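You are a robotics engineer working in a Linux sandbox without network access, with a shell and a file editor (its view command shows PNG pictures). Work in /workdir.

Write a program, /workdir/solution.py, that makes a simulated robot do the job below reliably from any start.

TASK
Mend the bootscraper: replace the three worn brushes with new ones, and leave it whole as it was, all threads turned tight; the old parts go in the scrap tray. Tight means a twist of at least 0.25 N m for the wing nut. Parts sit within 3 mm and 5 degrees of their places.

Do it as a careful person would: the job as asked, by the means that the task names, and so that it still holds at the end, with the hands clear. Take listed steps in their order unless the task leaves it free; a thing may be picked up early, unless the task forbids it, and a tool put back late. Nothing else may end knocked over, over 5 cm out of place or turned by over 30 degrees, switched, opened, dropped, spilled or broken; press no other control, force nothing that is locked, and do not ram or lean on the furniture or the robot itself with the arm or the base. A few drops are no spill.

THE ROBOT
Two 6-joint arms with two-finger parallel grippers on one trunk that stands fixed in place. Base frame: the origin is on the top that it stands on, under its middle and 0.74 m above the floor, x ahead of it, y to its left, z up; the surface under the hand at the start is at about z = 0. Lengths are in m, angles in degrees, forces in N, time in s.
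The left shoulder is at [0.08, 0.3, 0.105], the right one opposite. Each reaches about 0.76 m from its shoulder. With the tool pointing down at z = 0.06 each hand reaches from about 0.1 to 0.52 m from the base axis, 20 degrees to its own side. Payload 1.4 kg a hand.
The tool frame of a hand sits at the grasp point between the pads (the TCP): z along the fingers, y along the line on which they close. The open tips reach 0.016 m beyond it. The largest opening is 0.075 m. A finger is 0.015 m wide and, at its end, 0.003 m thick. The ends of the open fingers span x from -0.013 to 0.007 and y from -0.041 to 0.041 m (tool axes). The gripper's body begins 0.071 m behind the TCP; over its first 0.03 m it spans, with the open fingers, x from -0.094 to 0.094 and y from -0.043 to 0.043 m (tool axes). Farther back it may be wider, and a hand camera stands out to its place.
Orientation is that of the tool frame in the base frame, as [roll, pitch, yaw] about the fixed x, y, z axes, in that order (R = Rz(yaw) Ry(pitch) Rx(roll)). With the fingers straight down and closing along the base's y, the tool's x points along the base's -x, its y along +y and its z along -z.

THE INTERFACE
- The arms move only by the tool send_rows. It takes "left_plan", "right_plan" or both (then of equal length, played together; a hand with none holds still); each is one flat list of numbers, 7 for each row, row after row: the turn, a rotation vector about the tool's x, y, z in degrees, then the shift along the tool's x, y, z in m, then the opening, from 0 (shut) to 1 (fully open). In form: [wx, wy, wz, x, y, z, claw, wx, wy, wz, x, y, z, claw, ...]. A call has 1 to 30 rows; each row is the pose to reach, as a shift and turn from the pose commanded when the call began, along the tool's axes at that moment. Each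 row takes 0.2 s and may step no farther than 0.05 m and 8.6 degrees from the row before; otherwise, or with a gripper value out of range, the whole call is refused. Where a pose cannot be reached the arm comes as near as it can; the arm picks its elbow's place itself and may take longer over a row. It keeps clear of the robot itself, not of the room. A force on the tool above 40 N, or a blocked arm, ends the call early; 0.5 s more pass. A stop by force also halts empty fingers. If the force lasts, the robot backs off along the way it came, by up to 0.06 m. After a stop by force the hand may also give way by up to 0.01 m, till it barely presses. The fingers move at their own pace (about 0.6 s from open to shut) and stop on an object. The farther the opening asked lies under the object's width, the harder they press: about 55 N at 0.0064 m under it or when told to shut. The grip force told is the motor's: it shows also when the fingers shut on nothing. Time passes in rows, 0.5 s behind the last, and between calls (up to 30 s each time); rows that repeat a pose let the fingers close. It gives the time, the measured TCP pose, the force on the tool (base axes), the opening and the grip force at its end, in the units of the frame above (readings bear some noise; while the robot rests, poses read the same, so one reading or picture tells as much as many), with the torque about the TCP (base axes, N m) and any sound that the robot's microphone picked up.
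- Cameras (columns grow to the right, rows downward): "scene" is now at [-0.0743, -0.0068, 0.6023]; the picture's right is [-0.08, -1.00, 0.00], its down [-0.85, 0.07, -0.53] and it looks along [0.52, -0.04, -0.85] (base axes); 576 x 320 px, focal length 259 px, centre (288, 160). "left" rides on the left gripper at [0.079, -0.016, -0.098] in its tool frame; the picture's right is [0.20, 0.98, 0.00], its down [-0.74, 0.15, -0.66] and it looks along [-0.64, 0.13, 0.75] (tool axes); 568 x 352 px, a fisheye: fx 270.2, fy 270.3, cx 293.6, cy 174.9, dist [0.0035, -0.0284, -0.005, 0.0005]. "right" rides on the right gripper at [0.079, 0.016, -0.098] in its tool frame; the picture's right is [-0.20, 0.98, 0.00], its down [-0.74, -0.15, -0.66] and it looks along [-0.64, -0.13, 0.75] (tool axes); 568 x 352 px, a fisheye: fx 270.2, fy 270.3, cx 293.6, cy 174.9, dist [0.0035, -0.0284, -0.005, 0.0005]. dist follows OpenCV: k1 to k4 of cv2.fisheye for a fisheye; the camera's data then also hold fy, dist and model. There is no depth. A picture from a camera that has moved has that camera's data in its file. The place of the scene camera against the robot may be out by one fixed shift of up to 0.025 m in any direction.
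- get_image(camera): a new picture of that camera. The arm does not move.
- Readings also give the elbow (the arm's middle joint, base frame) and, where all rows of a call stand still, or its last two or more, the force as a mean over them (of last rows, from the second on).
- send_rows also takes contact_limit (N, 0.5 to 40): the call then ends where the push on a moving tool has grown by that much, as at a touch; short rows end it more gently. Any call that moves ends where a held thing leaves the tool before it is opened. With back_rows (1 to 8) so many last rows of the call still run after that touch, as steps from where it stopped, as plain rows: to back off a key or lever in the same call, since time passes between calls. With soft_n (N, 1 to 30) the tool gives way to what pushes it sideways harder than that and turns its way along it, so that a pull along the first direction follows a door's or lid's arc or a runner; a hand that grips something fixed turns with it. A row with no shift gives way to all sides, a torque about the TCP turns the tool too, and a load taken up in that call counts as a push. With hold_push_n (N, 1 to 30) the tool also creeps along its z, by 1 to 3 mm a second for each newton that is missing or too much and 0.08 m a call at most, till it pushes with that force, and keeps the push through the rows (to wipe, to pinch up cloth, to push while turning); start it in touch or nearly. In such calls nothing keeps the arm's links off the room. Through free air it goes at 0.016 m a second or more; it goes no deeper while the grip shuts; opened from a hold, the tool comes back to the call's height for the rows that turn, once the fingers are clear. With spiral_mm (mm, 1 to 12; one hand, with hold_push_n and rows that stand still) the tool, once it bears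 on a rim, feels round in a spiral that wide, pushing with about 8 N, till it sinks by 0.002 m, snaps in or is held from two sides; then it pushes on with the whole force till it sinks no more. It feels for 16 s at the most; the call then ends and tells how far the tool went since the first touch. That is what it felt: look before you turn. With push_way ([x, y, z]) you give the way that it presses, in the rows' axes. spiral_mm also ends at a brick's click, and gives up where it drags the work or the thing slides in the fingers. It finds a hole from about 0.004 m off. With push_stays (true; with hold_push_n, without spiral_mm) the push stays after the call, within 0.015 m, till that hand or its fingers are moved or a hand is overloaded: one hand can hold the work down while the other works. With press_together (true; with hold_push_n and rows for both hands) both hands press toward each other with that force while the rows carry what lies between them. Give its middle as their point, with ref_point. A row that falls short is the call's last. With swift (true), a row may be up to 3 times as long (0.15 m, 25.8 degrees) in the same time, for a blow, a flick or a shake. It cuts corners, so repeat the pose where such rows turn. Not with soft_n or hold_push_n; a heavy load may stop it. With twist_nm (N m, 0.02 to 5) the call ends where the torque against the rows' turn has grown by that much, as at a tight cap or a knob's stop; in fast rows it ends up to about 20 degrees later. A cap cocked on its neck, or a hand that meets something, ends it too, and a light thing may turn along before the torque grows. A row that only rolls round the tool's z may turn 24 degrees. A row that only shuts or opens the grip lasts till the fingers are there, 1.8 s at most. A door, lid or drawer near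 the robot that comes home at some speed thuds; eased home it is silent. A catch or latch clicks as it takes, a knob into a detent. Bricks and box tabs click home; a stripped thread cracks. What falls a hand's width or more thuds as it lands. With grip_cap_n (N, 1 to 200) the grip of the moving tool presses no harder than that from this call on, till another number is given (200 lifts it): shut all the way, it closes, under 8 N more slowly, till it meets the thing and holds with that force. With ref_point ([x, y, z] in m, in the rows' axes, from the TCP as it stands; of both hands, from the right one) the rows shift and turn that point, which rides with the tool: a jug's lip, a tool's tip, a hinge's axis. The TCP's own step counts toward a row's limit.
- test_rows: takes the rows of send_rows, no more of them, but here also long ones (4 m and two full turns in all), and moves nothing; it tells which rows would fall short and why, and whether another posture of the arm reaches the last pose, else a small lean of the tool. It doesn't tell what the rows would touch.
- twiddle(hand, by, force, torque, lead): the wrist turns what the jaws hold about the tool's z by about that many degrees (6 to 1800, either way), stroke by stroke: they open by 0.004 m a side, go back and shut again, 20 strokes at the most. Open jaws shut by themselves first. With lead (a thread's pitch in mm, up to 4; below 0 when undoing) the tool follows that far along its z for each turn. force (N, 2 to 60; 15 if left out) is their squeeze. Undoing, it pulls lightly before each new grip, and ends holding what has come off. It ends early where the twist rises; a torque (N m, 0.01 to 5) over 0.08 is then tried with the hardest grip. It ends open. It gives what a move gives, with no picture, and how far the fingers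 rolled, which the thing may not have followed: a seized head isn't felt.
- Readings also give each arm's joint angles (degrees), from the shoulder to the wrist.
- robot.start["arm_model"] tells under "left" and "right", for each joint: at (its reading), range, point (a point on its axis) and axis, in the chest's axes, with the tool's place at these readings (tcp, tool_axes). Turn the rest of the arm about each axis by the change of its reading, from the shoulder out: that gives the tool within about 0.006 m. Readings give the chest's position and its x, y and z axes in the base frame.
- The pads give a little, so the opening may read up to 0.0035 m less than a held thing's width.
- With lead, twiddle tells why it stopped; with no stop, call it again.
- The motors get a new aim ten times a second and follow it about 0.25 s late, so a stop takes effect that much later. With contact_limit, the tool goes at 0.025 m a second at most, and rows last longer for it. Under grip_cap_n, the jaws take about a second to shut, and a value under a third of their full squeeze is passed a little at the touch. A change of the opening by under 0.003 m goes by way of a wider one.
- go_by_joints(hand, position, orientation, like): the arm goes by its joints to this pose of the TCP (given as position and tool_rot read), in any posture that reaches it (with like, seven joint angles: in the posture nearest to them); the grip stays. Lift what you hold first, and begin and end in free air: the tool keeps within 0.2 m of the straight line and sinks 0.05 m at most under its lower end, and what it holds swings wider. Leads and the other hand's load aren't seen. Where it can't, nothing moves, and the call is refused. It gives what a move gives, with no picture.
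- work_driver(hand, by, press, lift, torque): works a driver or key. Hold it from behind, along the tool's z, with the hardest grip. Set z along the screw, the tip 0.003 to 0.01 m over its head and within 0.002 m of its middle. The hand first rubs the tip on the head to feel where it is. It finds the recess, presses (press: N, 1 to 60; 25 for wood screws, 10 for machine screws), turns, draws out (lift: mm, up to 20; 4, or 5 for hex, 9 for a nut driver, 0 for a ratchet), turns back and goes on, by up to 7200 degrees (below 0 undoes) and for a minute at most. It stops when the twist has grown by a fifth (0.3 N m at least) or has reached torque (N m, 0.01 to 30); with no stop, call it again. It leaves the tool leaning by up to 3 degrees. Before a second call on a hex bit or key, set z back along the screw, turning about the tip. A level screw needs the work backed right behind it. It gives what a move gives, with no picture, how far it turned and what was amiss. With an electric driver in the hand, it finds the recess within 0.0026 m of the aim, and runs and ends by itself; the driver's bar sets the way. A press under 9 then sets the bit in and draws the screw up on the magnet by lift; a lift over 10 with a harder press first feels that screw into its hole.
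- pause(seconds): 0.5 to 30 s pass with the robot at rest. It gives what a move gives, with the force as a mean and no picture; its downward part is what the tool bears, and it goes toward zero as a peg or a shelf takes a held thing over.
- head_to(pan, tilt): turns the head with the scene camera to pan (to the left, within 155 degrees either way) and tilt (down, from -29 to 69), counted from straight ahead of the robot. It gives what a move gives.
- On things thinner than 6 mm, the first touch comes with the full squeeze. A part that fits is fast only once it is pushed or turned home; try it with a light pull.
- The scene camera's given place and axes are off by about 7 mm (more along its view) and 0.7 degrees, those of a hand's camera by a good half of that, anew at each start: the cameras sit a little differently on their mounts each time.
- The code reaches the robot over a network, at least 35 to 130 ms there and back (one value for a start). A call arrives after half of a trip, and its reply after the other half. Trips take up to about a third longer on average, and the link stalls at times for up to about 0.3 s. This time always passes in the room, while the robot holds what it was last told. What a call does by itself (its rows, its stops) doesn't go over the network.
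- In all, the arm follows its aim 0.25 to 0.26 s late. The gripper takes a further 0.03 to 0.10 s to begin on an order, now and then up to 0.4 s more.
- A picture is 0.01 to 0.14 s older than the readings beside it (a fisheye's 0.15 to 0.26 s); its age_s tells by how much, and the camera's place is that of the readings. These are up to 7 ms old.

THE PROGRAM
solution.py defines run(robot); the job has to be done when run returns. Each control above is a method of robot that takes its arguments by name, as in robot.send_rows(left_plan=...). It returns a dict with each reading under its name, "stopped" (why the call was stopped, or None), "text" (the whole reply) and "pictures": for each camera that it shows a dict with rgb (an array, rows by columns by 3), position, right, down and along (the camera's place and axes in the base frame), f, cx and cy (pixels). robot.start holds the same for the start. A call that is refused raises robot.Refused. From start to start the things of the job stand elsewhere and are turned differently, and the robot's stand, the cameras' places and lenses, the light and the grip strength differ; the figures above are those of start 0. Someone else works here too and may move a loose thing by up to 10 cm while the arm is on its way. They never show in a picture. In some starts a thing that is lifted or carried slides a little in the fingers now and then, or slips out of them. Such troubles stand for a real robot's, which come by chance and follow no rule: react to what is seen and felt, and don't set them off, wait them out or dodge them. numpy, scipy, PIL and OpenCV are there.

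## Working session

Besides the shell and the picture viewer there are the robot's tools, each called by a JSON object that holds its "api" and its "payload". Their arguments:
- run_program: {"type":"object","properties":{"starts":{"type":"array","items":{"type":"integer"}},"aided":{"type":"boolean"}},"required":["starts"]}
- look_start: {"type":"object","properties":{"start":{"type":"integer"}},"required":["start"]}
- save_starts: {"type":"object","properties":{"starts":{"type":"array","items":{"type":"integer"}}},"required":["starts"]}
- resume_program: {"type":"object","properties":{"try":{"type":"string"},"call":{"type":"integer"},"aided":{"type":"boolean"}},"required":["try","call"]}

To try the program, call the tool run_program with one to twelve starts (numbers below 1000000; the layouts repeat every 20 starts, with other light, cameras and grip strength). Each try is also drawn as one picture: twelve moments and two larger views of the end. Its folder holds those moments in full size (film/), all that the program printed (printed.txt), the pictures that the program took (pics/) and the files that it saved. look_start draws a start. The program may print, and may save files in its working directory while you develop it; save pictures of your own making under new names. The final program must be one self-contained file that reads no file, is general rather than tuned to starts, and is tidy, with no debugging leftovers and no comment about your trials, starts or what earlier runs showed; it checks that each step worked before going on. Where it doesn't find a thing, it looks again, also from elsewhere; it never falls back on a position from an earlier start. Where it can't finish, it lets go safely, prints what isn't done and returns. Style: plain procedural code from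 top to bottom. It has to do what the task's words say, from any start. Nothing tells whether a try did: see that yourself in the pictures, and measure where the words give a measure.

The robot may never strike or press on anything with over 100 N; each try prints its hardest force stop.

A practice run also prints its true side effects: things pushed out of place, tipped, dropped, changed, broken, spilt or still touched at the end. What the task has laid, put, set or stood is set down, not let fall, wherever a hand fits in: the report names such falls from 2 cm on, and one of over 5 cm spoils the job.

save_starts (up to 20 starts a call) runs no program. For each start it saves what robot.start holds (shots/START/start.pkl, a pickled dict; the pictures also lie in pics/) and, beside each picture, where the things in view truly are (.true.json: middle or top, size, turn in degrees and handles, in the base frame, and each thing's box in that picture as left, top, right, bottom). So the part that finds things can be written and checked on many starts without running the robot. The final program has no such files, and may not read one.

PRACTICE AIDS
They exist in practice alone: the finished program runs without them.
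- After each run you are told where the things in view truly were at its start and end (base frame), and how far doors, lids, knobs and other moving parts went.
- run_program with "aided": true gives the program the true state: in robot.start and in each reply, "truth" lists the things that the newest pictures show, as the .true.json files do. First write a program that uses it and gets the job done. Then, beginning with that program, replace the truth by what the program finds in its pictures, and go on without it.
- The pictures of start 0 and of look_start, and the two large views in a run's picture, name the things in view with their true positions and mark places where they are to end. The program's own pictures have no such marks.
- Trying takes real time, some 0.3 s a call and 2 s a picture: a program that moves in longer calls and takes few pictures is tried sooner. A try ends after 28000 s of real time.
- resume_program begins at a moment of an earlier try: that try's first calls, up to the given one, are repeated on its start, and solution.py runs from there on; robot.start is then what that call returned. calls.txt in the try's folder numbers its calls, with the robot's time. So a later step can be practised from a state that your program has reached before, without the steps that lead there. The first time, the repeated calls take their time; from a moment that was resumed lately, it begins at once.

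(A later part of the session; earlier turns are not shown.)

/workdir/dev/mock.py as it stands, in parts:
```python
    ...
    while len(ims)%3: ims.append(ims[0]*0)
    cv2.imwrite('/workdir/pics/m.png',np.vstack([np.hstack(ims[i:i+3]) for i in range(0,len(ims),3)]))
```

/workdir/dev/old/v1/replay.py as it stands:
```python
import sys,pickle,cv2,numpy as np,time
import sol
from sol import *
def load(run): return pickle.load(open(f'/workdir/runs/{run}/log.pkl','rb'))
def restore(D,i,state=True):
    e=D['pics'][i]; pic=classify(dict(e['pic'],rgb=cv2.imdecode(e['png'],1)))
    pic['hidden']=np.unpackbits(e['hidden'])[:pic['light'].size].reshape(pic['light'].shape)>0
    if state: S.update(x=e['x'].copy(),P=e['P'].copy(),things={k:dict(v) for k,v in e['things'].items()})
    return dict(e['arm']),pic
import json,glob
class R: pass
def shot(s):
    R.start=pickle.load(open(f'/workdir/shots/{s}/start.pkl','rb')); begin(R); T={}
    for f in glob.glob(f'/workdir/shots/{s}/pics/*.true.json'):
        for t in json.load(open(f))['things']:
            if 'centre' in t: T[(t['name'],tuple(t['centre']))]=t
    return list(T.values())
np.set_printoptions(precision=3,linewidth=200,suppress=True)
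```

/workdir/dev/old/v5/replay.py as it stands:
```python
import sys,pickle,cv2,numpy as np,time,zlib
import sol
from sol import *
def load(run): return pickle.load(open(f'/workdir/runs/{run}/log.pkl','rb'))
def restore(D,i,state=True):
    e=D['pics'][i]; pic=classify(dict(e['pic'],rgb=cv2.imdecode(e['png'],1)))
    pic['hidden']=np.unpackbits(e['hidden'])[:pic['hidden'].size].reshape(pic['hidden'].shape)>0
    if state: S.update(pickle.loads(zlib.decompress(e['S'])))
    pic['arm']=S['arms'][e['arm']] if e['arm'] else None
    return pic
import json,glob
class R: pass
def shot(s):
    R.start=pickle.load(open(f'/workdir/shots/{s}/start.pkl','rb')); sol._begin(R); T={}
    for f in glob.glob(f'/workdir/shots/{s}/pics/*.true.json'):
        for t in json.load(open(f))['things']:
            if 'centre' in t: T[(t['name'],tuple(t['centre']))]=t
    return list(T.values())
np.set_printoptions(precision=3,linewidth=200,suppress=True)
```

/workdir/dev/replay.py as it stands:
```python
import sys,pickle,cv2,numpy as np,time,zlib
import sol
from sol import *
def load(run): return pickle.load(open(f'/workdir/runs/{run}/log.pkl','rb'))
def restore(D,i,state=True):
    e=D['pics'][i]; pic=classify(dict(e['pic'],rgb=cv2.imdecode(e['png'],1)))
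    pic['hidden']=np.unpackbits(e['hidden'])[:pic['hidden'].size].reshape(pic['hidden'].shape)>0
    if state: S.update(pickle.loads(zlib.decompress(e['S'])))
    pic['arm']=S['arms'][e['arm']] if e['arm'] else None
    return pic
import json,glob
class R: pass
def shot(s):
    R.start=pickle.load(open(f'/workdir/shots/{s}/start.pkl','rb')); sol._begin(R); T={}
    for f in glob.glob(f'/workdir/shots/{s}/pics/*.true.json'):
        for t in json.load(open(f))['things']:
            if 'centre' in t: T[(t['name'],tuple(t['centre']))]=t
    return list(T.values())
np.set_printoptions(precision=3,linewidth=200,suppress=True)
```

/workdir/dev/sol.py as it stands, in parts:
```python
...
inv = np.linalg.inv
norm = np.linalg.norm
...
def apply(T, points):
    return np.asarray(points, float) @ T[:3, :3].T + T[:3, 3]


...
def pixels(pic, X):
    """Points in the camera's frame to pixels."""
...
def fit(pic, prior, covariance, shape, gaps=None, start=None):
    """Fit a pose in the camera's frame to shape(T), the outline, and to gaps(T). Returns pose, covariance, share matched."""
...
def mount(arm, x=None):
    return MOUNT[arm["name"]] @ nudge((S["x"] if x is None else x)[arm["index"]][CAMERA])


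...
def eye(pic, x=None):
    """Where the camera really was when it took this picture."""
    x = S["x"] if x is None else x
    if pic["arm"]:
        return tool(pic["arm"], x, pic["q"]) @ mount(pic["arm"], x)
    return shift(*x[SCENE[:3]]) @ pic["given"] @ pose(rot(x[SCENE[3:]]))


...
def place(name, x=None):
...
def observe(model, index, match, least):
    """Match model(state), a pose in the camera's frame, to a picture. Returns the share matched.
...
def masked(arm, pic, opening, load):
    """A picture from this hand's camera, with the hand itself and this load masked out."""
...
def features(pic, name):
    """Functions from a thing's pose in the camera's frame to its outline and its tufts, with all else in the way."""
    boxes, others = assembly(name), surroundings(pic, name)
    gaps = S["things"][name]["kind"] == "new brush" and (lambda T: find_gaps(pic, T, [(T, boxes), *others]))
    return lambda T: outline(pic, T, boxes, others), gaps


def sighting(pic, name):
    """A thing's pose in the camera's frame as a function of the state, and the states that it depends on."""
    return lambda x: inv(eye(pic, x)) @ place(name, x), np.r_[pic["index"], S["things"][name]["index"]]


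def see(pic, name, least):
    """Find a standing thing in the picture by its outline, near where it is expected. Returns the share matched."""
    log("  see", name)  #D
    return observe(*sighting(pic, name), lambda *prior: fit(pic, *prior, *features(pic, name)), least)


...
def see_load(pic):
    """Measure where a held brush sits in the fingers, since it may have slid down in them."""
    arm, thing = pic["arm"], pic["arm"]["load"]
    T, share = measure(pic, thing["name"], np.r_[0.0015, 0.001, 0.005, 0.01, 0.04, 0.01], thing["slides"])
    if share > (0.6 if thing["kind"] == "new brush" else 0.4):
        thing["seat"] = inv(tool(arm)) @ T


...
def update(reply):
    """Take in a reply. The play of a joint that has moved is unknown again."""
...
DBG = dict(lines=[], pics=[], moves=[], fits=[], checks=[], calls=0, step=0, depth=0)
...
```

View /workdir/pics/m1.png

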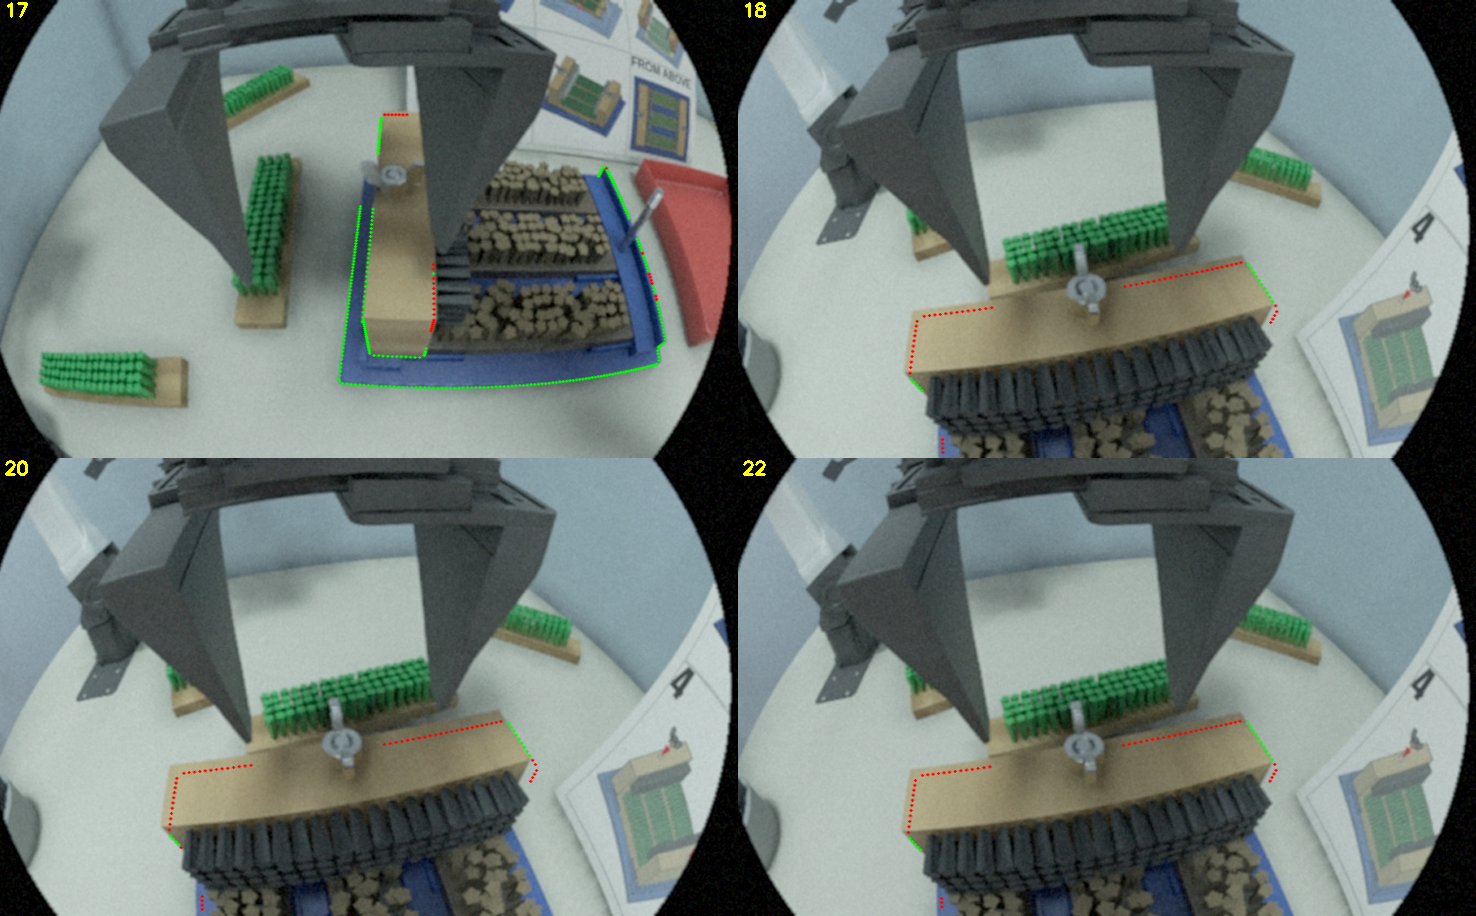

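View /workdir/pics/m2.png

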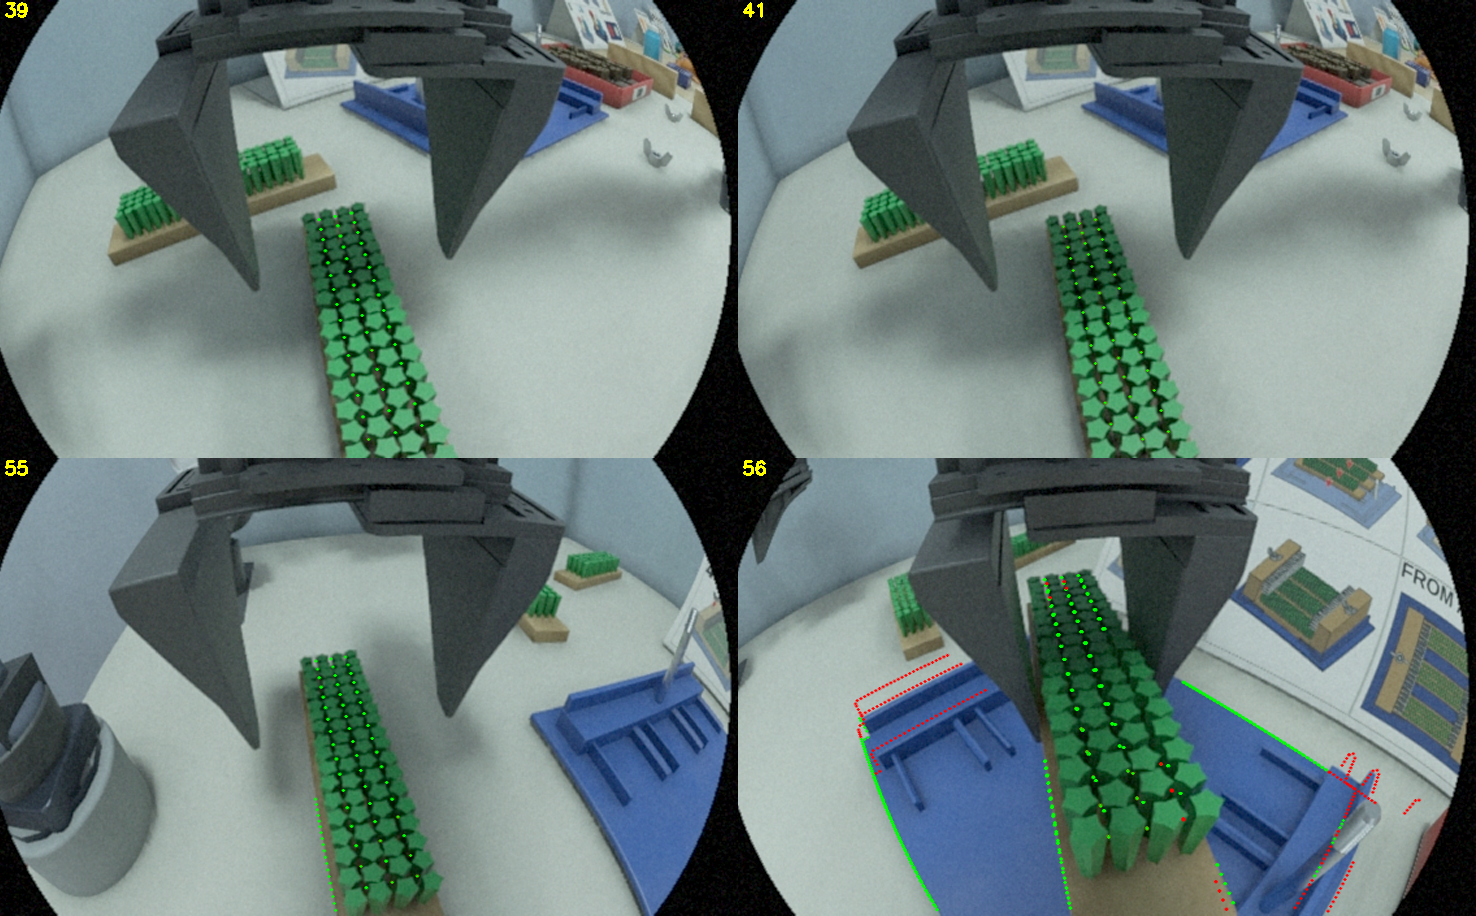

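```bash
cd /workdir/runs; for s in 23 24 32 47 48; do echo == $s; grep -nE "TROUBLE|FOUND|STAND|GRIP askew" 017_start$s/log.txt | cut -c1-170; done; grep -n -B14 "base was not at" 017_start32/log.txt | cut -c1-180 | head -90
```

```text
== 23
663:TROUBLE the fingers did not get down beside the new brush 2
687:TROUBLE the fingers did not get down beside the new brush 2
== 24
417:TROUBLE the worn brush 1 has shifted in the fingers
420:STAND UP worn brush 1 roll 0 tool tilt 10 [ 277. -400.   24.] room 34
446:  FOUND worn brush 1 rating 0.62 host None askew True tilt 11
450:GRIP askew worn brush 1 right tool tilt 11 on part 0 opening 64 rise 0 0
459:STAND UP worn brush 1 roll 0 tool tilt 0 [ 276. -400.   39.] room 34
485:  FOUND worn brush 1 rating 0.61 host None askew False tilt 9
512:TROUBLE the worn brush 1 has shifted in the fingers
515:STAND UP worn brush 1 roll 0 tool tilt 10 [ 274. -400.   23.] room 34
541:  FOUND worn brush 1 rating 0.63 host None askew True tilt 15
545:GRIP askew worn brush 1 right tool tilt 15 on part 0 opening 64 rise 0 0
554:STAND UP worn brush 1 roll 0 tool tilt 0 [ 277. -400.   37.] room 33
580:  FOUND worn brush 1 rating 0.61 host None askew True tilt 10
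584:GRIP askew worn brush 1 right tool tilt 10 on part 0 opening 64 rise 0 0
593:STAND UP worn brush 1 roll 0 tool tilt 0 [ 278. -400.   38.] room 34
619:  FOUND worn brush 1 rating 0.65 host None askew True tilt 11
623:GRIP askew worn brush 1 right tool tilt 11 on part 0 opening 64 rise 0 0
632:STAND UP worn brush 1 roll 0 tool tilt 1 [ 277. -400.   37.] room 33
658:  FOUND worn brush 1 rating 0.60 host None askew False tilt 1
721:TROUBLE the fingers did not get down beside the worn brush 2
993:TROUBLE the fingers did not get down beside the new brush 3
1476:TROUBLE the fingers did not get down beside the right wing nut
== 32
759:TROUBLE the base was not at its place
773:TROUBLE the base was not at its place
820:TROUBLE the base was not at its place
834:TROUBLE the base was not at its place
985:TROUBLE the left wing nut was not at its place
1027:  FOUND left wing nut rating 0.32 host None askew False tilt 1
== 47
374:TROUBLE the left side brush slipped out of the fingers
674:  FOUND left side brush rating 0.22 host base askew False tilt 4
870:TROUBLE the new brush 3 was not at its place
890:TROUBLE the new brush 3 was not at its place
903:  FOUND new brush 3 rating 0.80 host None askew True tilt 10
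909:GRIP askew new brush 3 left tool tilt 5 on part 0 opening 60 rise 0 -15
918:STAND UP new brush 3 roll 0 tool tilt 0 [140.  50.  35.] room 39
944:  FOUND new brush 3 rating 0.49 host None askew False tilt 10
== 48
368:TROUBLE the left side brush slipped out of the fingers
775:  FOUND left side brush rating 0.24 host base askew False tilt 3
829:TROUBLE the right arm was held up on its way
839:TROUBLE the right arm was held up on its way
856:TROUBLE the base was not at its place
871:TROUBLE the base was not at its place
894:  FOUND worn brush 1 rating 0.58 host None askew True tilt 18
898:GRIP askew worn brush 1 left tool tilt 3 on part 0 opening 64 rise 0 -15
907:STAND UP worn brush 1 roll -5 tool tilt 5 [187. -97.  36.] room 23
941:  FOUND worn brush 1 rating 0.63 host None askew False tilt 5
956:TROUBLE the worn brush 1 has been moved
1073:TROUBLE the worn brush 3 has shifted in the fingers
1076:STAND UP worn brush 3 roll 0 tool tilt 10 [182. -98.  21.] room 12
1079:TROUBLE the worn brush 3 slipped out of the fingers
1121:  FOUND worn brush 3 rating 0.38 host None askew True tilt 12
1125:GRIP askew worn brush 3 left tool tilt 12 on part 0 opening 64 rise 0 0
1134:STAND UP worn brush 3 roll 0 tool tilt 0 [ 162. -100.   35.] room 17
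1169:  FOUND worn brush 3 rating 0.48 host None askew False tilt 6
1276:TROUBLE the new brush 1 did not go down into its place
1302:TROUBLE the new brush 1 did not go down into its place
745-  see base
746-   fit 0.32 surprise 0.3 [-1.3  0.3 -0. ] [0.  0.  2.2]
747-   fit 1.00 surprise 0.0 [0. 0. 0.] [-0.  0. -0.]
748-  see base
749-   fit 0.51 surprise 1.0 [-4.  5.  0.] [-0.  -0.   3.1]
750-   fit 1.00 surprise 0.0 [-0.  0. -0.] [ 0.  0. -0.]
751-  see base
752-   fit 0.32 surprise 0.2 [1.6 0.5 0. ] [-0.  -0.  -1.6]
753-   fit 1.00 surprise 0.0 [-0. -0. -0.] [ 0.  0. -0.]
754-  see base
755-   fit 0.25 surprise 0.2 [-1.8 -0.8 -0. ] [ 0.  -0.  -1.4]
756-   fit 1.00 surprise 0.0 [ 0.  0. -0.] [-0.  0.  0.]
757-  see base
758-   fit 0.57 surprise 2.6 [-10.2   1.1  -0. ] [ 0.   0.  -4.9]
759:TROUBLE the base was not at its place
760-  lookouts 14 [('3.3', array([-40.,   0.,  40.]), 0), ('3.4', array([-80.,  -0.,  40.]), -30)]
761-  TEST [200.  18.  79.] every row is in reach
762- travel cost 2.45 top 137 lack 0 rows 12
763-t578 c373 l [199.   17.3  78.3] yaw -88.5 z [-0.2 -9.5] lag [-0.3 -0.   0.5 -0.2 -0.6 -0.3] F [-1.3  2.7 -1.2] Mz -0.02 gap 39.1 59.5   
764-PHOTO 50 left
765-  measure new brush 2 ['0.85', '0.85', '0.86', '0.51', '0.51'] [ 0.5 -0.1 -0.1] [ 0.1 -0.3 -0.1] sd [0.3 0.4 0.9]
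766-  see base
767-   fit 0.06 surprise 0.1 [ 0.  -1.3 -0.1] [-0.   0.   0.1]
768-  spots []
769-  spots [('0.35', array([379.,  82.,   0.]), 2), ('0.26', array([414.,  47.,   0.]), 86)]
770-   fit 1.00 surprise 0.0 [ 0. -0.  0.] [-0. -0.  0.]
771-  see base
772-   fit 0.79 surprise 2.2 [ 5.8 12.8 -0.2] [ 0.   0.  -1.6]
773:TROUBLE the base was not at its place
--
806-  see base
807-   fit 0.51 surprise 1.5 [-4.   7.4  0. ] [ 0.  -0.   3.6]
808-   fit 1.00 surprise 0.0 [-0.  0.  0.] [-0. -0.  0.]
809-  see base
810-   fit 0.43 surprise 0.8 [-0.3  0.  -0. ] [0.  0.  3.5]
811-   fit 1.00 surprise 0.0 [-0. -0.  0.] [ 0. -0. -0.]
812-  see base
813-   fit 0.48 surprise 5.8 [-3.6 23.2 -0.1] [-0.   0.   1.7]
814-   fit 1.00 surprise 0.0 [0. 0. 0.] [ 0. -0.  0.]
815-  see base
816-   fit 0.27 surprise 0.3 [-3.3 -3.8  0. ] [ 0.  -0.  -0.9]
817-   fit 1.00 surprise 0.0 [0. 0. 0.] [0. 0. 0.]
818-  see base
819-   fit 0.71 surprise 2.0 [-7.9  1.2 -0. ] [ 0.   0.  -4.6]
820:TROUBLE the base was not at its place
821-  lookouts 13 [('3.3', array([-40.,   0.,  40.]), 0), ('3.4', array([-80.,  -0.,  40.]), -30)]
822-  TEST [200.  24.  79.] every row is in reach
823- travel cost 2.36 top 138 lack 0 rows 10
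824-t595 c383 l [198.5  22.3  77.5] yaw -88.3 z [-0.2 -9.4] lag [-0.  -0.2  0.8  0.4 -0.6 -0.2] F [-1.1  2.4 -2.6] Mz -0.03 gap 39.1 60.0   
825-PHOTO 52 left
826-  measure new brush 2 ['0.82', '0.82', '0.82', '0.47', '0.47'] [ 0.4 -0.1 -0.5] [-0.   0.1 -0.1] sd [0.3 0.4 1. ]
827-  see base
828-   fit 0.05 surprise 0.1 [-0.   1.  -0.1] [-0.   0.   0.1]
829-  spots []
830-  spots [('0.35', array([380.,  81.,   0.]), 2), ('0.25', array([412.,  46.,   0.]), 86)]
831-   fit 1.00 surprise 0.0 [ 0. -0.  0.] [-0.  0. -0.]
832-  see base
833-   fit 0.74 surprise 2.6 [ 5.9 14.1 -0.2] [ 0.   0.  -1.5]
834:TROUBLE the base was not at its place
```

```bash
cd /workdir/runs; sed -n 722,760p 017_start32/log.txt | cut -c1-200 | grep -v "fit 1.00"; sed -n 773,790p 017_start32/log.txt | cut -c1-200 | grep -v "fit 1.00"; sed -n 834,850p 017_start32/log.txt | cut -c1-200; cd ../dev; cat > t_see.py <<'E'
"""t_see.py run idx name : draw the expected outline (red) and the first fit (green)"""
from replay import *
def draw(D,i,name,sc=1.3):
    pic=restore(D,i); arm=pic['arm']
    if arm and arm['load']:
        if arm['load']['slides']: see_load(pic)
        pic=dict(masked(arm,pic,arm['gap'],arm['load']))
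    im=cv2.resize(pic['rgb'][:,:,::-1],None,fx=sc,fy=sc,interpolation=cv2.INTER_CUBIC); im=(255*(im/255.)**.7).astype(np.uint8)
    T=inv(eye(pic))@place(name); pts=features(pic,name)[0](T)[0]
    for u in (pixels(pic,apply(T,pts))+.5)*sc-.5: cv2.circle(im,tuple(np.round(u*16).astype(int)),10,(0,255,255),-1,cv2.LINE_AA,4)
    DBG['fits'].clear(); s=see(pic,name,2)
    for j,uv,good in DBG['fits']:
        for u,g in zip((uv+.5)*sc-.5,good): cv2.circle(im,tuple(np.round(u*16).astype(int)),14,(0,255,0) if g else (0,0,255),-1,cv2.LINE_AA,4)
    im=np.ascontiguousarray(im[::-1,::-1]); cv2.putText(im,"%d %.2f"%(i,s),(4,16),0,.6,(0,255,255),2); return im
ims=[]
for a in sys.argv[1:]:
    run,i,name=(a+':base').split(':')[:3]; ims.append(draw(load(run),int(i),name))
if len(ims)%2: ims.append(ims[0]*0)
cv2.imwrite('/workdir/pics/m.png',np.vstack([np.hstack(ims[i:i+2]) for i in range(0,len(ims),2)]))
E
python3 t_see.py 017_start41:56 017_start32:49 017_start32:50 017_start32:53
```

```text
  see base
   fit 0.61 surprise 2.2 [-1.  -0.1 -0.3] [0.  0.2 0. ]
  spots [('0.50', array([386.,  93.,   0.]), 2), ('0.35', array([386.,  55.,   0.]), 2), ('0.34', array([383., 130.,   0.]), -2)]
  see base
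   fit 0.47 surprise 1.7 [ 4.4  7.7 -0.4] [0.1 0.1 2.7]
  see base
   fit 0.12 surprise 0.1 [ 0.8 -0.6 -0.1] [-0.   0.  -0.9]
  see base
   fit 0.32 surprise 0.3 [ 1.8  0.1 -0. ] [ 0.  -0.   2.1]
  spots [('0.50', array([386.,  93.,   0.]), 2), ('0.35', array([386.,  54.,   0.]), 2), ('0.33', array([382., 128.,   0.]), -2), ('0.28', array([386., 163.,   0.]), -2), ('0.24', array([421., 285.,  
  see base
   fit 0.47 surprise 1.7 [ 4.4  7.7 -0.4] [0.1 0.1 2.7]
  see base
   fit 0.12 surprise 0.1 [ 0.7 -0.2 -0.1] [-0.  0. -1.]
  see base
   fit 0.29 surprise 0.4 [ 2.2 -0.9  0. ] [ 0.  -0.   2.2]
  see base
   fit 0.32 surprise 0.3 [-1.3  0.3 -0. ] [0.  0.  2.2]
  see base
   fit 0.51 surprise 1.0 [-4.  5.  0.] [-0.  -0.   3.1]
  see base
   fit 0.32 surprise 0.2 [1.6 0.5 0. ] [-0.  -0.  -1.6]
  see base
   fit 0.25 surprise 0.2 [-1.8 -0.8 -0. ] [ 0.  -0.  -1.4]
  see base
   fit 0.57 surprise 2.6 [-10.2   1.1  -0. ] [ 0.   0.  -4.9]
TROUBLE the base was not at its place
  lookouts 14 [('3.3', array([-40.,   0.,  40.]), 0), ('3.4', array([-80.,  -0.,  40.]), -30)]
TROUBLE the base was not at its place
  lookouts 16 [('3.1', array([-40.,  -0.,  40.]), -30), ('3.3', array([-40.,  -0.,  40.]), 0)]
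  TEST [322. 172.  79.] every row is in reach
 travel cost 0.76 top 79 lack 0 rows 7
t586 c378 l [319.8 172.3  78.4] yaw -118.6 z [-5.2 -7.9] lag [ 0.5 -0.3  0.9 -0.4  0.6  0.9] F [-2.6  1.2 -2.6] Mz 0.04 gap 39.1 59.3   
PHOTO 51 left
  measure new brush 2 ['0.84', '0.84', '0.83', '0.63', '0.49'] [-0.5  0.   0.6] [ 0.  -0.1  0.1] sd [0.4 0.4 1.1]
  see base
   fit 0.58 surprise 3.8 [ 0.6 -2.9 -0.4] [-0.   0.1 -0.1]
  spots [('0.50', array([385.,  92.,   0.]), 2), ('0.34', array([385., 130.,   0.]), -2), ('0.34', array([388.,  55.,   0.]), 2)]
  see base
   fit 0.50 surprise 1.9 [ 6.2  6.6 -0.5] [0.1 0.1 2.3]
  see base
   fit 0.31 surprise 0.3 [ 0.4  0.  -0. ] [ 0.  -0.   2.1]
  see base
TROUBLE the base was not at its place
  lookouts 16 [('3.1', array([-40.,  -0.,  40.]), -30), ('3.3', array([-40.,  -0.,  40.]), 0)]
  TEST [323. 172.  79.] every row is in reach
 travel cost 0.76 top 79 lack 0 rows 7
t603 c388 l [322.4 172.2  79.3] yaw -118.9 z [-4.7 -8.2] lag [ 0.4 -0.6  0.9 -0.8  0.5  0.6] F [-2.2  1.1 -0.9] Mz 0.03 gap 39.1 59.9   
PHOTO 53 left
  measure new brush 2 ['0.83', '0.83', '0.83', '0.62', '0.49'] [-0.4  0.1  0.6] [ 0.  -0.2  0.1] sd [0.4 0.4 1.1]
  see base
   fit 0.58 surprise 4.7 [-0.1 -3.1 -0.4] [-0.   0.1  0.1]
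  spots [('0.50', array([386.,  93.,   0.]), 2), ('0.35', array([382., 130.,   0.]), -2), ('0.34', array([386.,  55.,   0.]), 2)]
   fit 1.00 surprise 0.0 [0. 0. 0.] [ 0. -0.  0.]
  see base
   fit 0.52 surprise 1.3 [ 3.8  4.5 -0.5] [0.1 0.1 1.8]
   fit 1.00 surprise 0.0 [ 0. -0.  0.] [0. 0. 0.]
  see base
   fit 0.30 surprise 0.3 [2.2 0.1 0. ] [ 0.  -0.   2.1]
   fit 1.00 surprise 0.0 [ 0.  0. -0.] [ 0. -0.  0.]
```

View /workdir/pics/m.png

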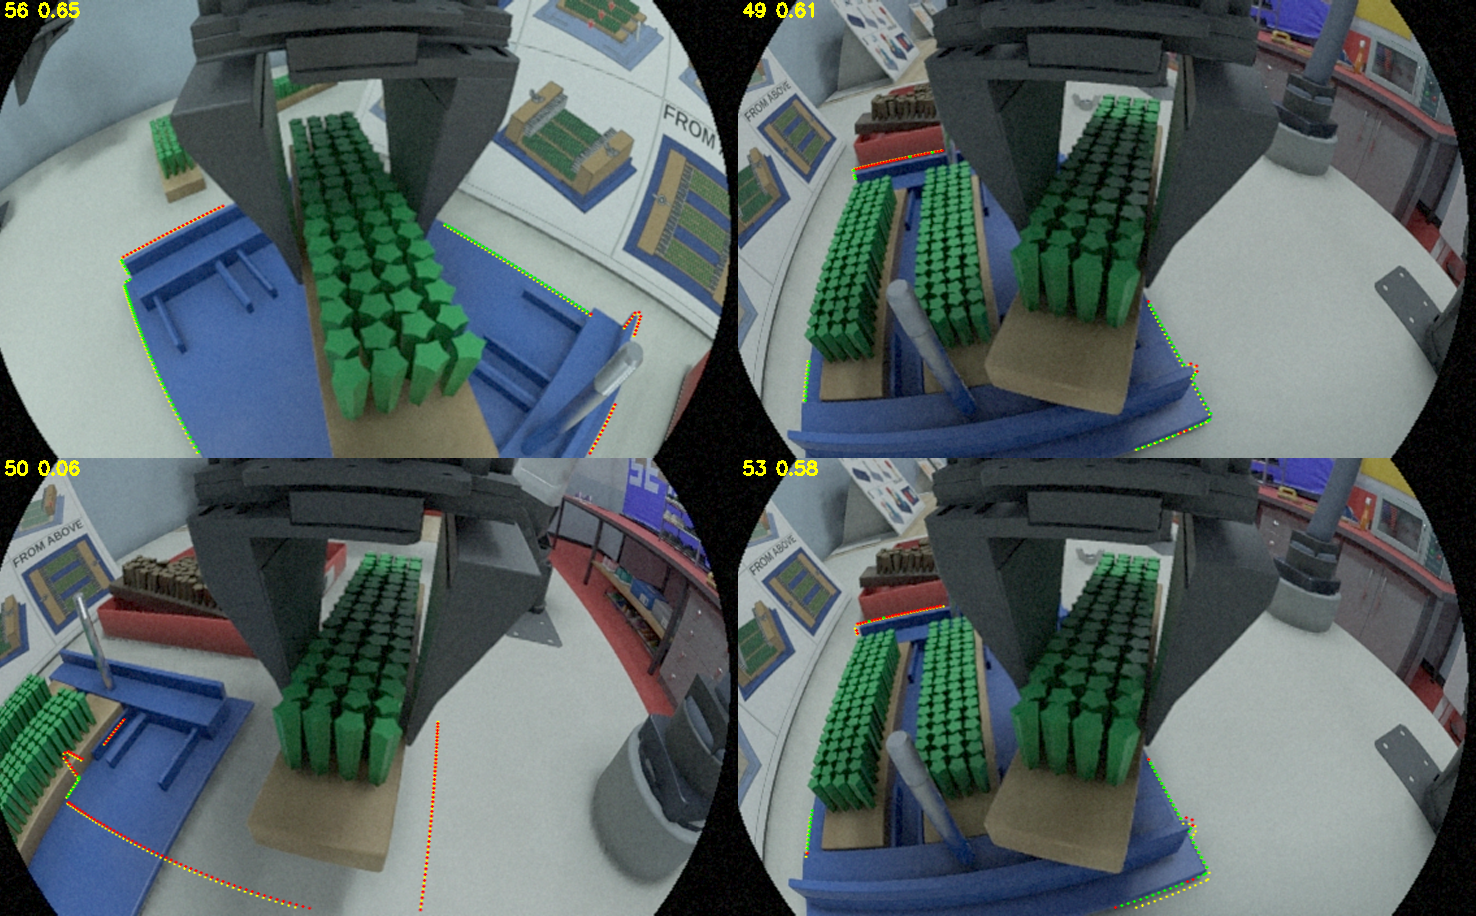

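```bash
cd /workdir/runs; for d in 011* 012* 013* 014* 015* 016* 017*; do echo -n "$d: "; grep -oE "base \[[^]]*\] -?[0-9.]+" $d/log.txt | uniq | sed 's/base //' | uniq | awk '{printf "%s ", $0}' | cut -c1-260; echo; done; nproc
```

```text
011_start20: [0.385, -0.108] -90.0 

011_start23: [0.385, 0.192] -90.0 [0.385, 0.193] -90.0 [0.385, 0.192] -90.0 [0.385, 0.193] -90.0 

011_start24: [0.385, 0.092] -90.0 [0.385, 0.093] -90.0 [0.385, 0.092] -90.0 

011_start29: [0.385, -0.008] -90.0 [0.385, -0.007] -90.0 [0.385, -0.008] -90.0 

011_start32: [0.385, 0.092] -90.0 [0.385, 0.093] -90.0 

011_start33: [0.385, -0.108] -90.0 

011_start35: [0.335, -0.108] -90.0 

011_start37: [0.335, -0.058] -90.0 

012_start40: [0.385, -0.108] -90.0 

012_start42: 
013_start40: [0.385, -0.108] -90.0 

014_start40: [0.385, -0.108] -90.0 

015_start40: [0.385, -0.108] -90.0 

016_start40: [0.385, -0.108] -90.0 

017_start23: [0.385, 0.192] -90.0 [0.385, 0.193] -90.0 

017_start24: [0.385, 0.092] -90.0 [0.385, 0.093] -90.0 [0.385, 0.092] -90.0 [0.385, 0.093] -90.0 

017_start32: [0.385, 0.093] -90.0 [0.385, 0.092] -90.0 [0.385, 0.093] -90.0 

017_start35: [0.335, -0.108] -90.0 

017_start37: [0.335, -0.058] -90.0 [0.335, -0.057] -90.0 

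017_start41: [0.385, -0.108] -90.0 

017_start47: [0.335, -0.058] -90.0 [0.335, -0.057] -90.0 [0.335, -0.058] -90.0 

017_start48: [0.385, 0.192] -90.0 [0.385, 0.193] -90.0 [0.383, 0.194] -94.0 

2
```

```bash
cd /workdir/dev; cat > t_loose.py <<'E'
from replay import *
import re
def pics_with(D,name):
    out=[];cur=None;seen=set()
    for l in D['lines']:
        if l.startswith('PHOTO'): cur=int(l.split()[1]) if 'scene' not in l else None
        m=re.match(r'\s+see (.*)',l)
        if m and cur is not None and cur not in seen and m.group(1).startswith(name): out.append((cur,m.group(1))); seen.add(cur)
    return out
def prep(D,i):
    pic=restore(D,i); arm=pic['arm']
    if arm and arm['load']:
        if arm['load']['slides']: see_load(pic)
        pic=dict(masked(arm,pic,arm['gap'],arm['load']))
    return pic
def trial(pic,name,extra):
    res={}
    def match(prior,cov):
        T,after,share=fit(pic,prior,cov+np.diag(extra**2),*features(pic,name)); res.update(T=T,prior=prior,share=share); return T,after,share
    observe(*sighting(pic,name),match,2)
    X=apply(inv(res['prior']),apply(inv(mount(pic['arm'])),[0,0,0]))   # TCP in the thing's frame
    d=apply(res['T'],X)-apply(res['prior'],X)
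    return res['share'],1000*res['prior'][:3,:3].T@d
if __name__=='__main__':
  for run in sys.argv[1:]:
    D=load(run); rows=[]
    for i,name in pics_with(D,'base'):
        pic=prep(D,i)
        if i<6: continue
        a=trial(pic,name,np.zeros(6)); b=trial(pic,name,np.r_[[.002]*3,[.008]*3])
        rows.append((a[0],b[0],norm(b[1])))
        if a[0]<.72 or b[0]<.72 or norm(b[1])>4: print(run,i,pic['arm']['name'],pic['arm']['load'] and pic['arm']['load']['name'],'%.2f %.2f'%(a[0],b[0]),a[1].round(1),b[1].round(1))
    r=np.array(rows); print(run,len(r),'pctl',np.percentile(r,[5,25,50],axis=0).round(2).T.tolist())
E
(OMP_NUM_THREADS=1 python3 t_loose.py 017_start23 017_start24 017_start32 017_start35 > /tmp/a.txt 2>&1 & OMP_NUM_THREADS=1 python3 t_loose.py 017_start37 017_start41 017_start47 017_start48 > /tmp/b.txt 2>&1; wait); cat /tmp/a.txt /tmp/b.txt
```

```text
017_start23 17 left None 0.71 0.72 [ 0.4 -0.4 -0.5] [ 0.6 -0.5 -0.7]
017_start23 25 right None 0.90 0.91 [ 3.5 -3.9  0.6] [ 3.5 -3.8  0.7]
017_start23 37 left new brush 3 0.64 0.92 [ 0.4  0.1 -0.1] [-0.5  1.  -1.3]
017_start23 50 left new brush 2 0.75 0.72 [-0.1 -0.5  0.1] [-0.  -0.8  0.5]
017_start23 52 pctl [[0.75, 0.84, 0.94], [0.78, 0.93, 0.97], [0.33, 0.56, 1.06]]
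017_start24 16 left None 0.88 0.95 [-1.4 -0.2 -1. ] [-1.6 -2.1 -3.1]
017_start24 27 right None 0.90 0.90 [-4.8  6.6  1. ] [-4.6  6.7  1.2]
017_start24 29 right None 0.00 0.00 [0. 0. 0.] [0. 0. 0.]
017_start24 30 right None 0.00 0.00 [0. 0. 0.] [0. 0. 0.]
017_start24 31 right None 0.00 0.00 [0. 0. 0.] [0. 0. 0.]
017_start24 32 right None 0.00 0.00 [0. 0. 0.] [0. 0. 0.]
017_start24 35 right None 0.00 0.00 [0. 0. 0.] [0. 0. 0.]
017_start24 36 right None 0.00 0.00 [0. 0. 0.] [0. 0. 0.]
017_start24 37 right None 0.00 0.00 [0. 0. 0.] [0. 0. 0.]
017_start24 38 right None 0.00 0.00 [0. 0. 0.] [0. 0. 0.]
017_start24 39 right None 0.00 0.00 [0. 0. 0.] [0. 0. 0.]
017_start24 40 right None 0.00 0.00 [0. 0. 0.] [0. 0. 0.]
017_start24 41 right None 0.00 0.00 [0. 0. 0.] [0. 0. 0.]
017_start24 42 right None 0.00 0.00 [0. 0. 0.] [0. 0. 0.]
017_start24 70 left new brush 3 0.66 0.68 [-1.   0.2 -0.1] [-1.2  0.1 -0.1]
017_start24 87 left None 0.60 0.86 [ 0.8 -0.9 -0.1] [ 0.7 -2.2 -1.2]
017_start24 70 pctl [[0.0, 0.77, 0.9], [0.0, 0.83, 0.94], [0.0, 0.31, 1.16]]
017_start32 11 left None 0.96 0.96 [4.7 9.3 1. ] [4.7 9.3 1.1]
017_start32 33 left None 0.77 0.92 [-0.  -0.3  0.1] [ 0.5  4.2 -0.3]
017_start32 40 left new brush 3 0.64 0.92 [ 0.2  0.  -0. ] [-1.8  1.3 -2.3]
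017_start32 49 left new brush 2 0.61 0.93 [-0.8 -0.1 -0.1] [-0.8 -1.4 -0.6]
017_start32 50 left new brush 2 0.06 0.06 [-0.  -1.4 -0. ] [-0.  -1.7 -0.2]
017_start32 51 left new brush 2 0.58 0.90 [ 0.8 -2.8 -0.4] [ 1.1 -3.9 -1.1]
017_start32 52 left new brush 2 0.05 0.08 [-0.2  0.8 -0. ] [ 1.4 -0.6  1.3]
017_start32 53 left new brush 2 0.58 0.84 [-0.2 -3.2 -0.3] [ 0.  -4.2 -0.8]
017_start32 65 left None 0.63 0.62 [0.1 0.3 0.1] [0.  0.3 0.3]
017_start32 63 pctl [[0.58, 0.78, 0.92], [0.74, 0.89, 0.95], [0.44, 0.79, 1.41]]
017_start35 18 right None 0.21 1.00 [-0.1 -0.2  0.3] [-2.2  1.8  3.2]
017_start35 20 right None 0.18 0.97 [-0.7 -0.1 -0.2] [-4.2  3.4  3.6]
017_start35 22 right None 0.21 1.00 [ 0.1 -0.3  0.3] [-2.3  2.   3.6]
017_start35 24 right None 0.18 0.98 [-0.5 -0.2 -0.1] [-3.9  3.   3.8]
017_start35 26 right None 0.20 0.98 [-0.4 -0.3  0. ] [-3.8  2.9  3.7]
017_start35 28 right None 0.14 1.00 [ 0.1 -0.2  0.2] [-1.8  1.6  3.9]
017_start35 30 right None 0.19 0.98 [-0.4 -0.2 -0. ] [-3.8  3.1  3.9]
017_start35 22 pctl [[0.18, 0.21, 0.91], [0.91, 0.93, 0.98], [0.54, 1.05, 2.42]]
017_start37 69 right right side brush 0.68 0.90 [1.2 0.3 0.3] [ 1.6 -0.1 -0.5]
017_start37 70 right right side brush 0.63 0.85 [0.2 0.4 0.2] [ 0.9 -0.3  1.2]
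017_start37 53 pctl [[0.79, 0.91, 0.96], [0.85, 0.92, 0.96], [0.42, 0.77, 1.26]]
017_start41 26 right None 0.53 0.90 [ 0.  -0.  -0.2] [-0.5 -1.  -2. ]
017_start41 27 right None 0.97 0.96 [ 0.7 -2.7 -4.5] [ 0.9 -3.5 -5.7]
017_start41 46 left None 0.85 0.86 [3.5 5.  0.8] [3.6 5.3 1.3]
017_start41 47 left None 0.96 0.96 [-0.   2.9 -2. ] [ 3.6  4.7 -2.3]
017_start41 50 left None 0.00 0.00 [0. 0. 0.] [0. 0. 0.]
017_start41 56 right new brush 1 0.65 0.97 [0.9 0.  0.3] [ 0.2  1.6 -0.9]
017_start41 29 pctl [[0.58, 0.79, 0.92], [0.78, 0.9, 0.96], [0.49, 1.06, 1.64]]
017_start47 16 left None 0.90 0.90 [-4.8 -8.6  0.5] [-4.7 -8.6  0.5]
017_start47 24 left None 0.46 0.43 [ 0.1 -0.5  0.3] [ 0.1 -1.   0.8]
017_start47 26 left None 0.50 0.49 [-0.2 -0.3 -0.3] [-0.3 -0.7 -0.8]
017_start47 28 left None 0.67 0.80 [-0.5 -0.1 -0.1] [-0.8 -2.4 -0.6]
017_start47 31 left None 0.40 0.41 [-0.2 -0.1  0.2] [-0.5  0.3  0.5]
017_start47 33 left None 0.50 0.49 [-0.  -0.3  0.2] [ 0.  -0.5  0.3]
017_start47 35 left None 0.67 0.64 [ 0.2  1.4 -0.4] [ 0.4  2.3 -0. ]
017_start47 37 left None 0.23 0.23 [ 0.1 -0.1  0.1] [ 0.2 -0.   0.4]
017_start47 38 left None 0.44 0.44 [-0.4 -0.1 -0.1] [-0.9  0.   0.1]
017_start47 40 left None 0.49 0.49 [ 0.  -0.  -0.2] [ 0.1 -0.1 -0.5]
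017_start47 43 left None 0.66 0.81 [-0.2 -0.1 -0.1] [-0.5  0.   0.1]
017_start47 46 left None 0.46 0.46 [-0.3 -0.  -0. ] [-0.8  0.4  0.4]
017_start47 48 left None 0.48 0.49 [ 0.  -0.2  0. ] [ 0.1 -0.3 -0. ]
017_start47 49 left None 0.59 0.61 [ 0.3  1.4 -0.3] [-0.1  2.6  0. ]
017_start47 51 left None 0.71 0.74 [ 0.1 -0.4  0.1] [ 0.8 -0.8  0.7]
017_start47 52 left None 0.42 0.45 [ 0.2  0.4 -0.1] [0.4 0.6 0. ]
017_start47 54 left None 0.50 0.50 [ 0.  0. -0.] [ 0.2 -0.  -0.1]
017_start47 60 left None 0.19 0.19 [-0.  -0.5  0.4] [ 0.7 -0.3  1.1]
017_start47 61 left None 0.33 0.53 [-0.6  0.1 -0.3] [-2.1 -3.4  0.5]
017_start47 63 left None 0.50 0.50 [ 0.1  0.1 -0.2] [ 0.3  0.1 -0.5]
017_start47 85 right None 0.00 0.00 [0. 0. 0.] [0. 0. 0.]
017_start47 92 pctl [[0.41, 0.78, 0.91], [0.44, 0.81, 0.93], [0.31, 0.78, 1.19]]
017_start48 25 left None 0.38 0.39 [-0.   0.9 -0.3] [ 0.2  0.3 -2.2]
017_start48 26 left None 0.40 0.40 [-0.1  0.2 -0.1] [-0.1  0.9 -0.8]
017_start48 29 left None 0.61 0.89 [-0.5 -0.1 -0.5] [ 0.5 -0.4 -3.6]
017_start48 30 left None 0.37 0.37 [-0.2 -0.  -0.1] [-0.2 -0.1 -0.4]
017_start48 32 left None 0.44 0.46 [-0.   0.9 -0.4] [ 0.3  0.4 -2.3]
017_start48 33 left None 0.42 0.42 [-0.2  0.2 -0.2] [-0.3  0.6 -0.7]
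017_start48 35 left None 0.48 0.71 [-0.  -0.1 -0.1] [-0.2 -0.3 -2.6]
017_start48 36 left None 0.10 0.10 [-0.1  0.  -0. ] [-0.2 -0.   0. ]
017_start48 38 left None 0.35 0.47 [-0.   0.2 -0.2] [ 0.4  0.4 -2.5]
017_start48 39 left None 0.41 0.41 [-0.3  0.2 -0.2] [-0.3  1.  -1. ]
017_start48 41 left None 0.61 0.60 [0.3 0.  0.2] [ 0.7 -0.   0.6]
017_start48 42 left None 0.39 0.36 [-0.2  0.9 -0.4] [-0.5  0.8 -1.6]
017_start48 43 left None 0.35 0.33 [0.2 0.  0.2] [ 0.3 -0.1  0.6]
017_start48 45 left None 0.47 0.51 [-0.   0.1 -0.2] [ 0.4  0.2 -2.4]
017_start48 46 left None 0.41 0.41 [-0.   0.3 -0.1] [ 0.   0.9 -0.7]
017_start48 50 left None 0.51 0.51 [-0.5  0.1 -0.2] [-1.   0.3 -0.1]
017_start48 52 left None 0.43 0.38 [-0.   0.9 -0.3] [ 0.1  0.3 -2.1]
017_start48 53 left None 0.42 0.41 [-0.   0.3 -0.1] [ 0.1  0.9 -0.5]
017_start48 56 left None 0.60 0.82 [0.1 0.2 0. ] [ 0.5 -0.2 -2.4]
017_start48 57 left None 0.05 0.05 [0. 0. 0.] [ 0.1  0.  -0. ]
017_start48 59 left None 0.37 0.54 [-0.   0.2 -0.2] [ 0.4  0.3 -2.5]
017_start48 60 left None 0.42 0.42 [-0.3  0.3 -0.2] [-0.4  0.7 -0.6]
017_start48 61 left None 0.63 0.59 [-0.1  1.5 -0.2] [0.8 2.5 0. ]
017_start48 63 left None 0.15 0.15 [ 0.3 -0.   0.2] [ 0.5 -0.1  0.3]
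017_start48 65 left None 0.47 0.41 [-0.1  0.8 -0.4] [ 0.4  0.5 -2.2]
017_start48 66 left None 0.42 0.42 [-0.1  0.2 -0.1] [ 0.   0.7 -0.7]
017_start48 76 left None 0.00 0.00 [0. 0. 0.] [0. 0. 0.]
017_start48 78 left None 0.00 0.00 [0. 0. 0.] [0. 0. 0.]
017_start48 79 left None 0.00 0.00 [0. 0. 0.] [0. 0. 0.]
017_start48 81 left None 0.90 0.90 [0.4 1.5 0.7] [ 2.6  4.3 -1.1]
017_start48 82 left None 0.00 0.00 [0. 0. 0.] [0. 0. 0.]
017_start48 83 left None 0.00 0.00 [0. 0. 0.] [0. 0. 0.]
017_start48 91 right None 0.40 0.40 [-8.2  0.8  1.1] [-8.2  0.8  1.1]
017_start48 92 left None 0.93 0.95 [  1.9 -40.3  -0.5] [  1.  -40.1  -2.1]
017_start48 93 left None 0.69 0.97 [-1.4  0.4 -0.4] [-1.8 -0.5 -3.6]
017_start48 96 right None 0.47 0.48 [ 0.4  0.1 -0.8] [ 0.5  0.3 -0.3]
017_start48 97 right None 0.57 0.58 [-0.9  0.6 -2.7] [-1.8  1.1 -3. ]
017_start48 98 right None 0.08 0.09 [ 0.9 -0.7 -0.2] [ 1.2 -1.2 -0.9]
017_start48 104 left None 0.70 0.82 [-0.7  0.5  0.3] [-1.8 -0.1 -2. ]
017_start48 109 left None 0.23 0.31 [-0.3 -0.  -0.1] [-5.6  0.6 -1.2]
017_start48 110 left None 0.31 0.51 [ 0.1  0.3 -0.1] [-0.4  3.3 -0.7]
017_start48 111 left None 0.28 0.38 [-0.   0.1 -0. ] [ 1.5  0.3 -0.3]
017_start48 112 left None 0.24 0.40 [-0.  -0.  -0.1] [ 0.6  0.9 -2.8]
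017_start48 113 left None 0.21 0.47 [0.4 0.1 0.2] [ 2.4  2.  -0.7]
017_start48 114 left None 0.31 0.35 [ 0.  -0.2 -0. ] [ 1.1 -0.2 -0.3]
017_start48 115 right None 0.20 0.21 [-0.7  0.4 -0.7] [-1.2  0.7 -1.3]
017_start48 116 right None 0.19 0.19 [0.  0.1 0.5] [0.2 0.3 0.5]
017_start48 117 right None 0.24 0.36 [-1.7  0.8 -0.8] [ 4.  -3.6 -1.1]
017_start48 124 left new brush 1 0.20 0.32 [-0.1 -0.3 -0.1] [-2.3 -1.5  0.9]
017_start48 125 left new brush 1 0.73 0.71 [ 0.2 -0.1  0.3] [ 0.4 -0.1  0.6]
017_start48 133 left new brush 1 0.58 0.86 [-0.2  0.8  0.2] [0.4 9.1 0.1]
017_start48 139 left new brush 2 0.55 1.00 [-0.1  0.  -0.1] [-0.9 -0.4 -1.9]
017_start48 146 left None 0.63 0.97 [-0.2  0.  -0.2] [-1.   1.7 -3. ]
017_start48 122 pctl [[0.08, 0.42, 0.77], [0.09, 0.43, 0.88], [0.11, 0.65, 1.35]]
```

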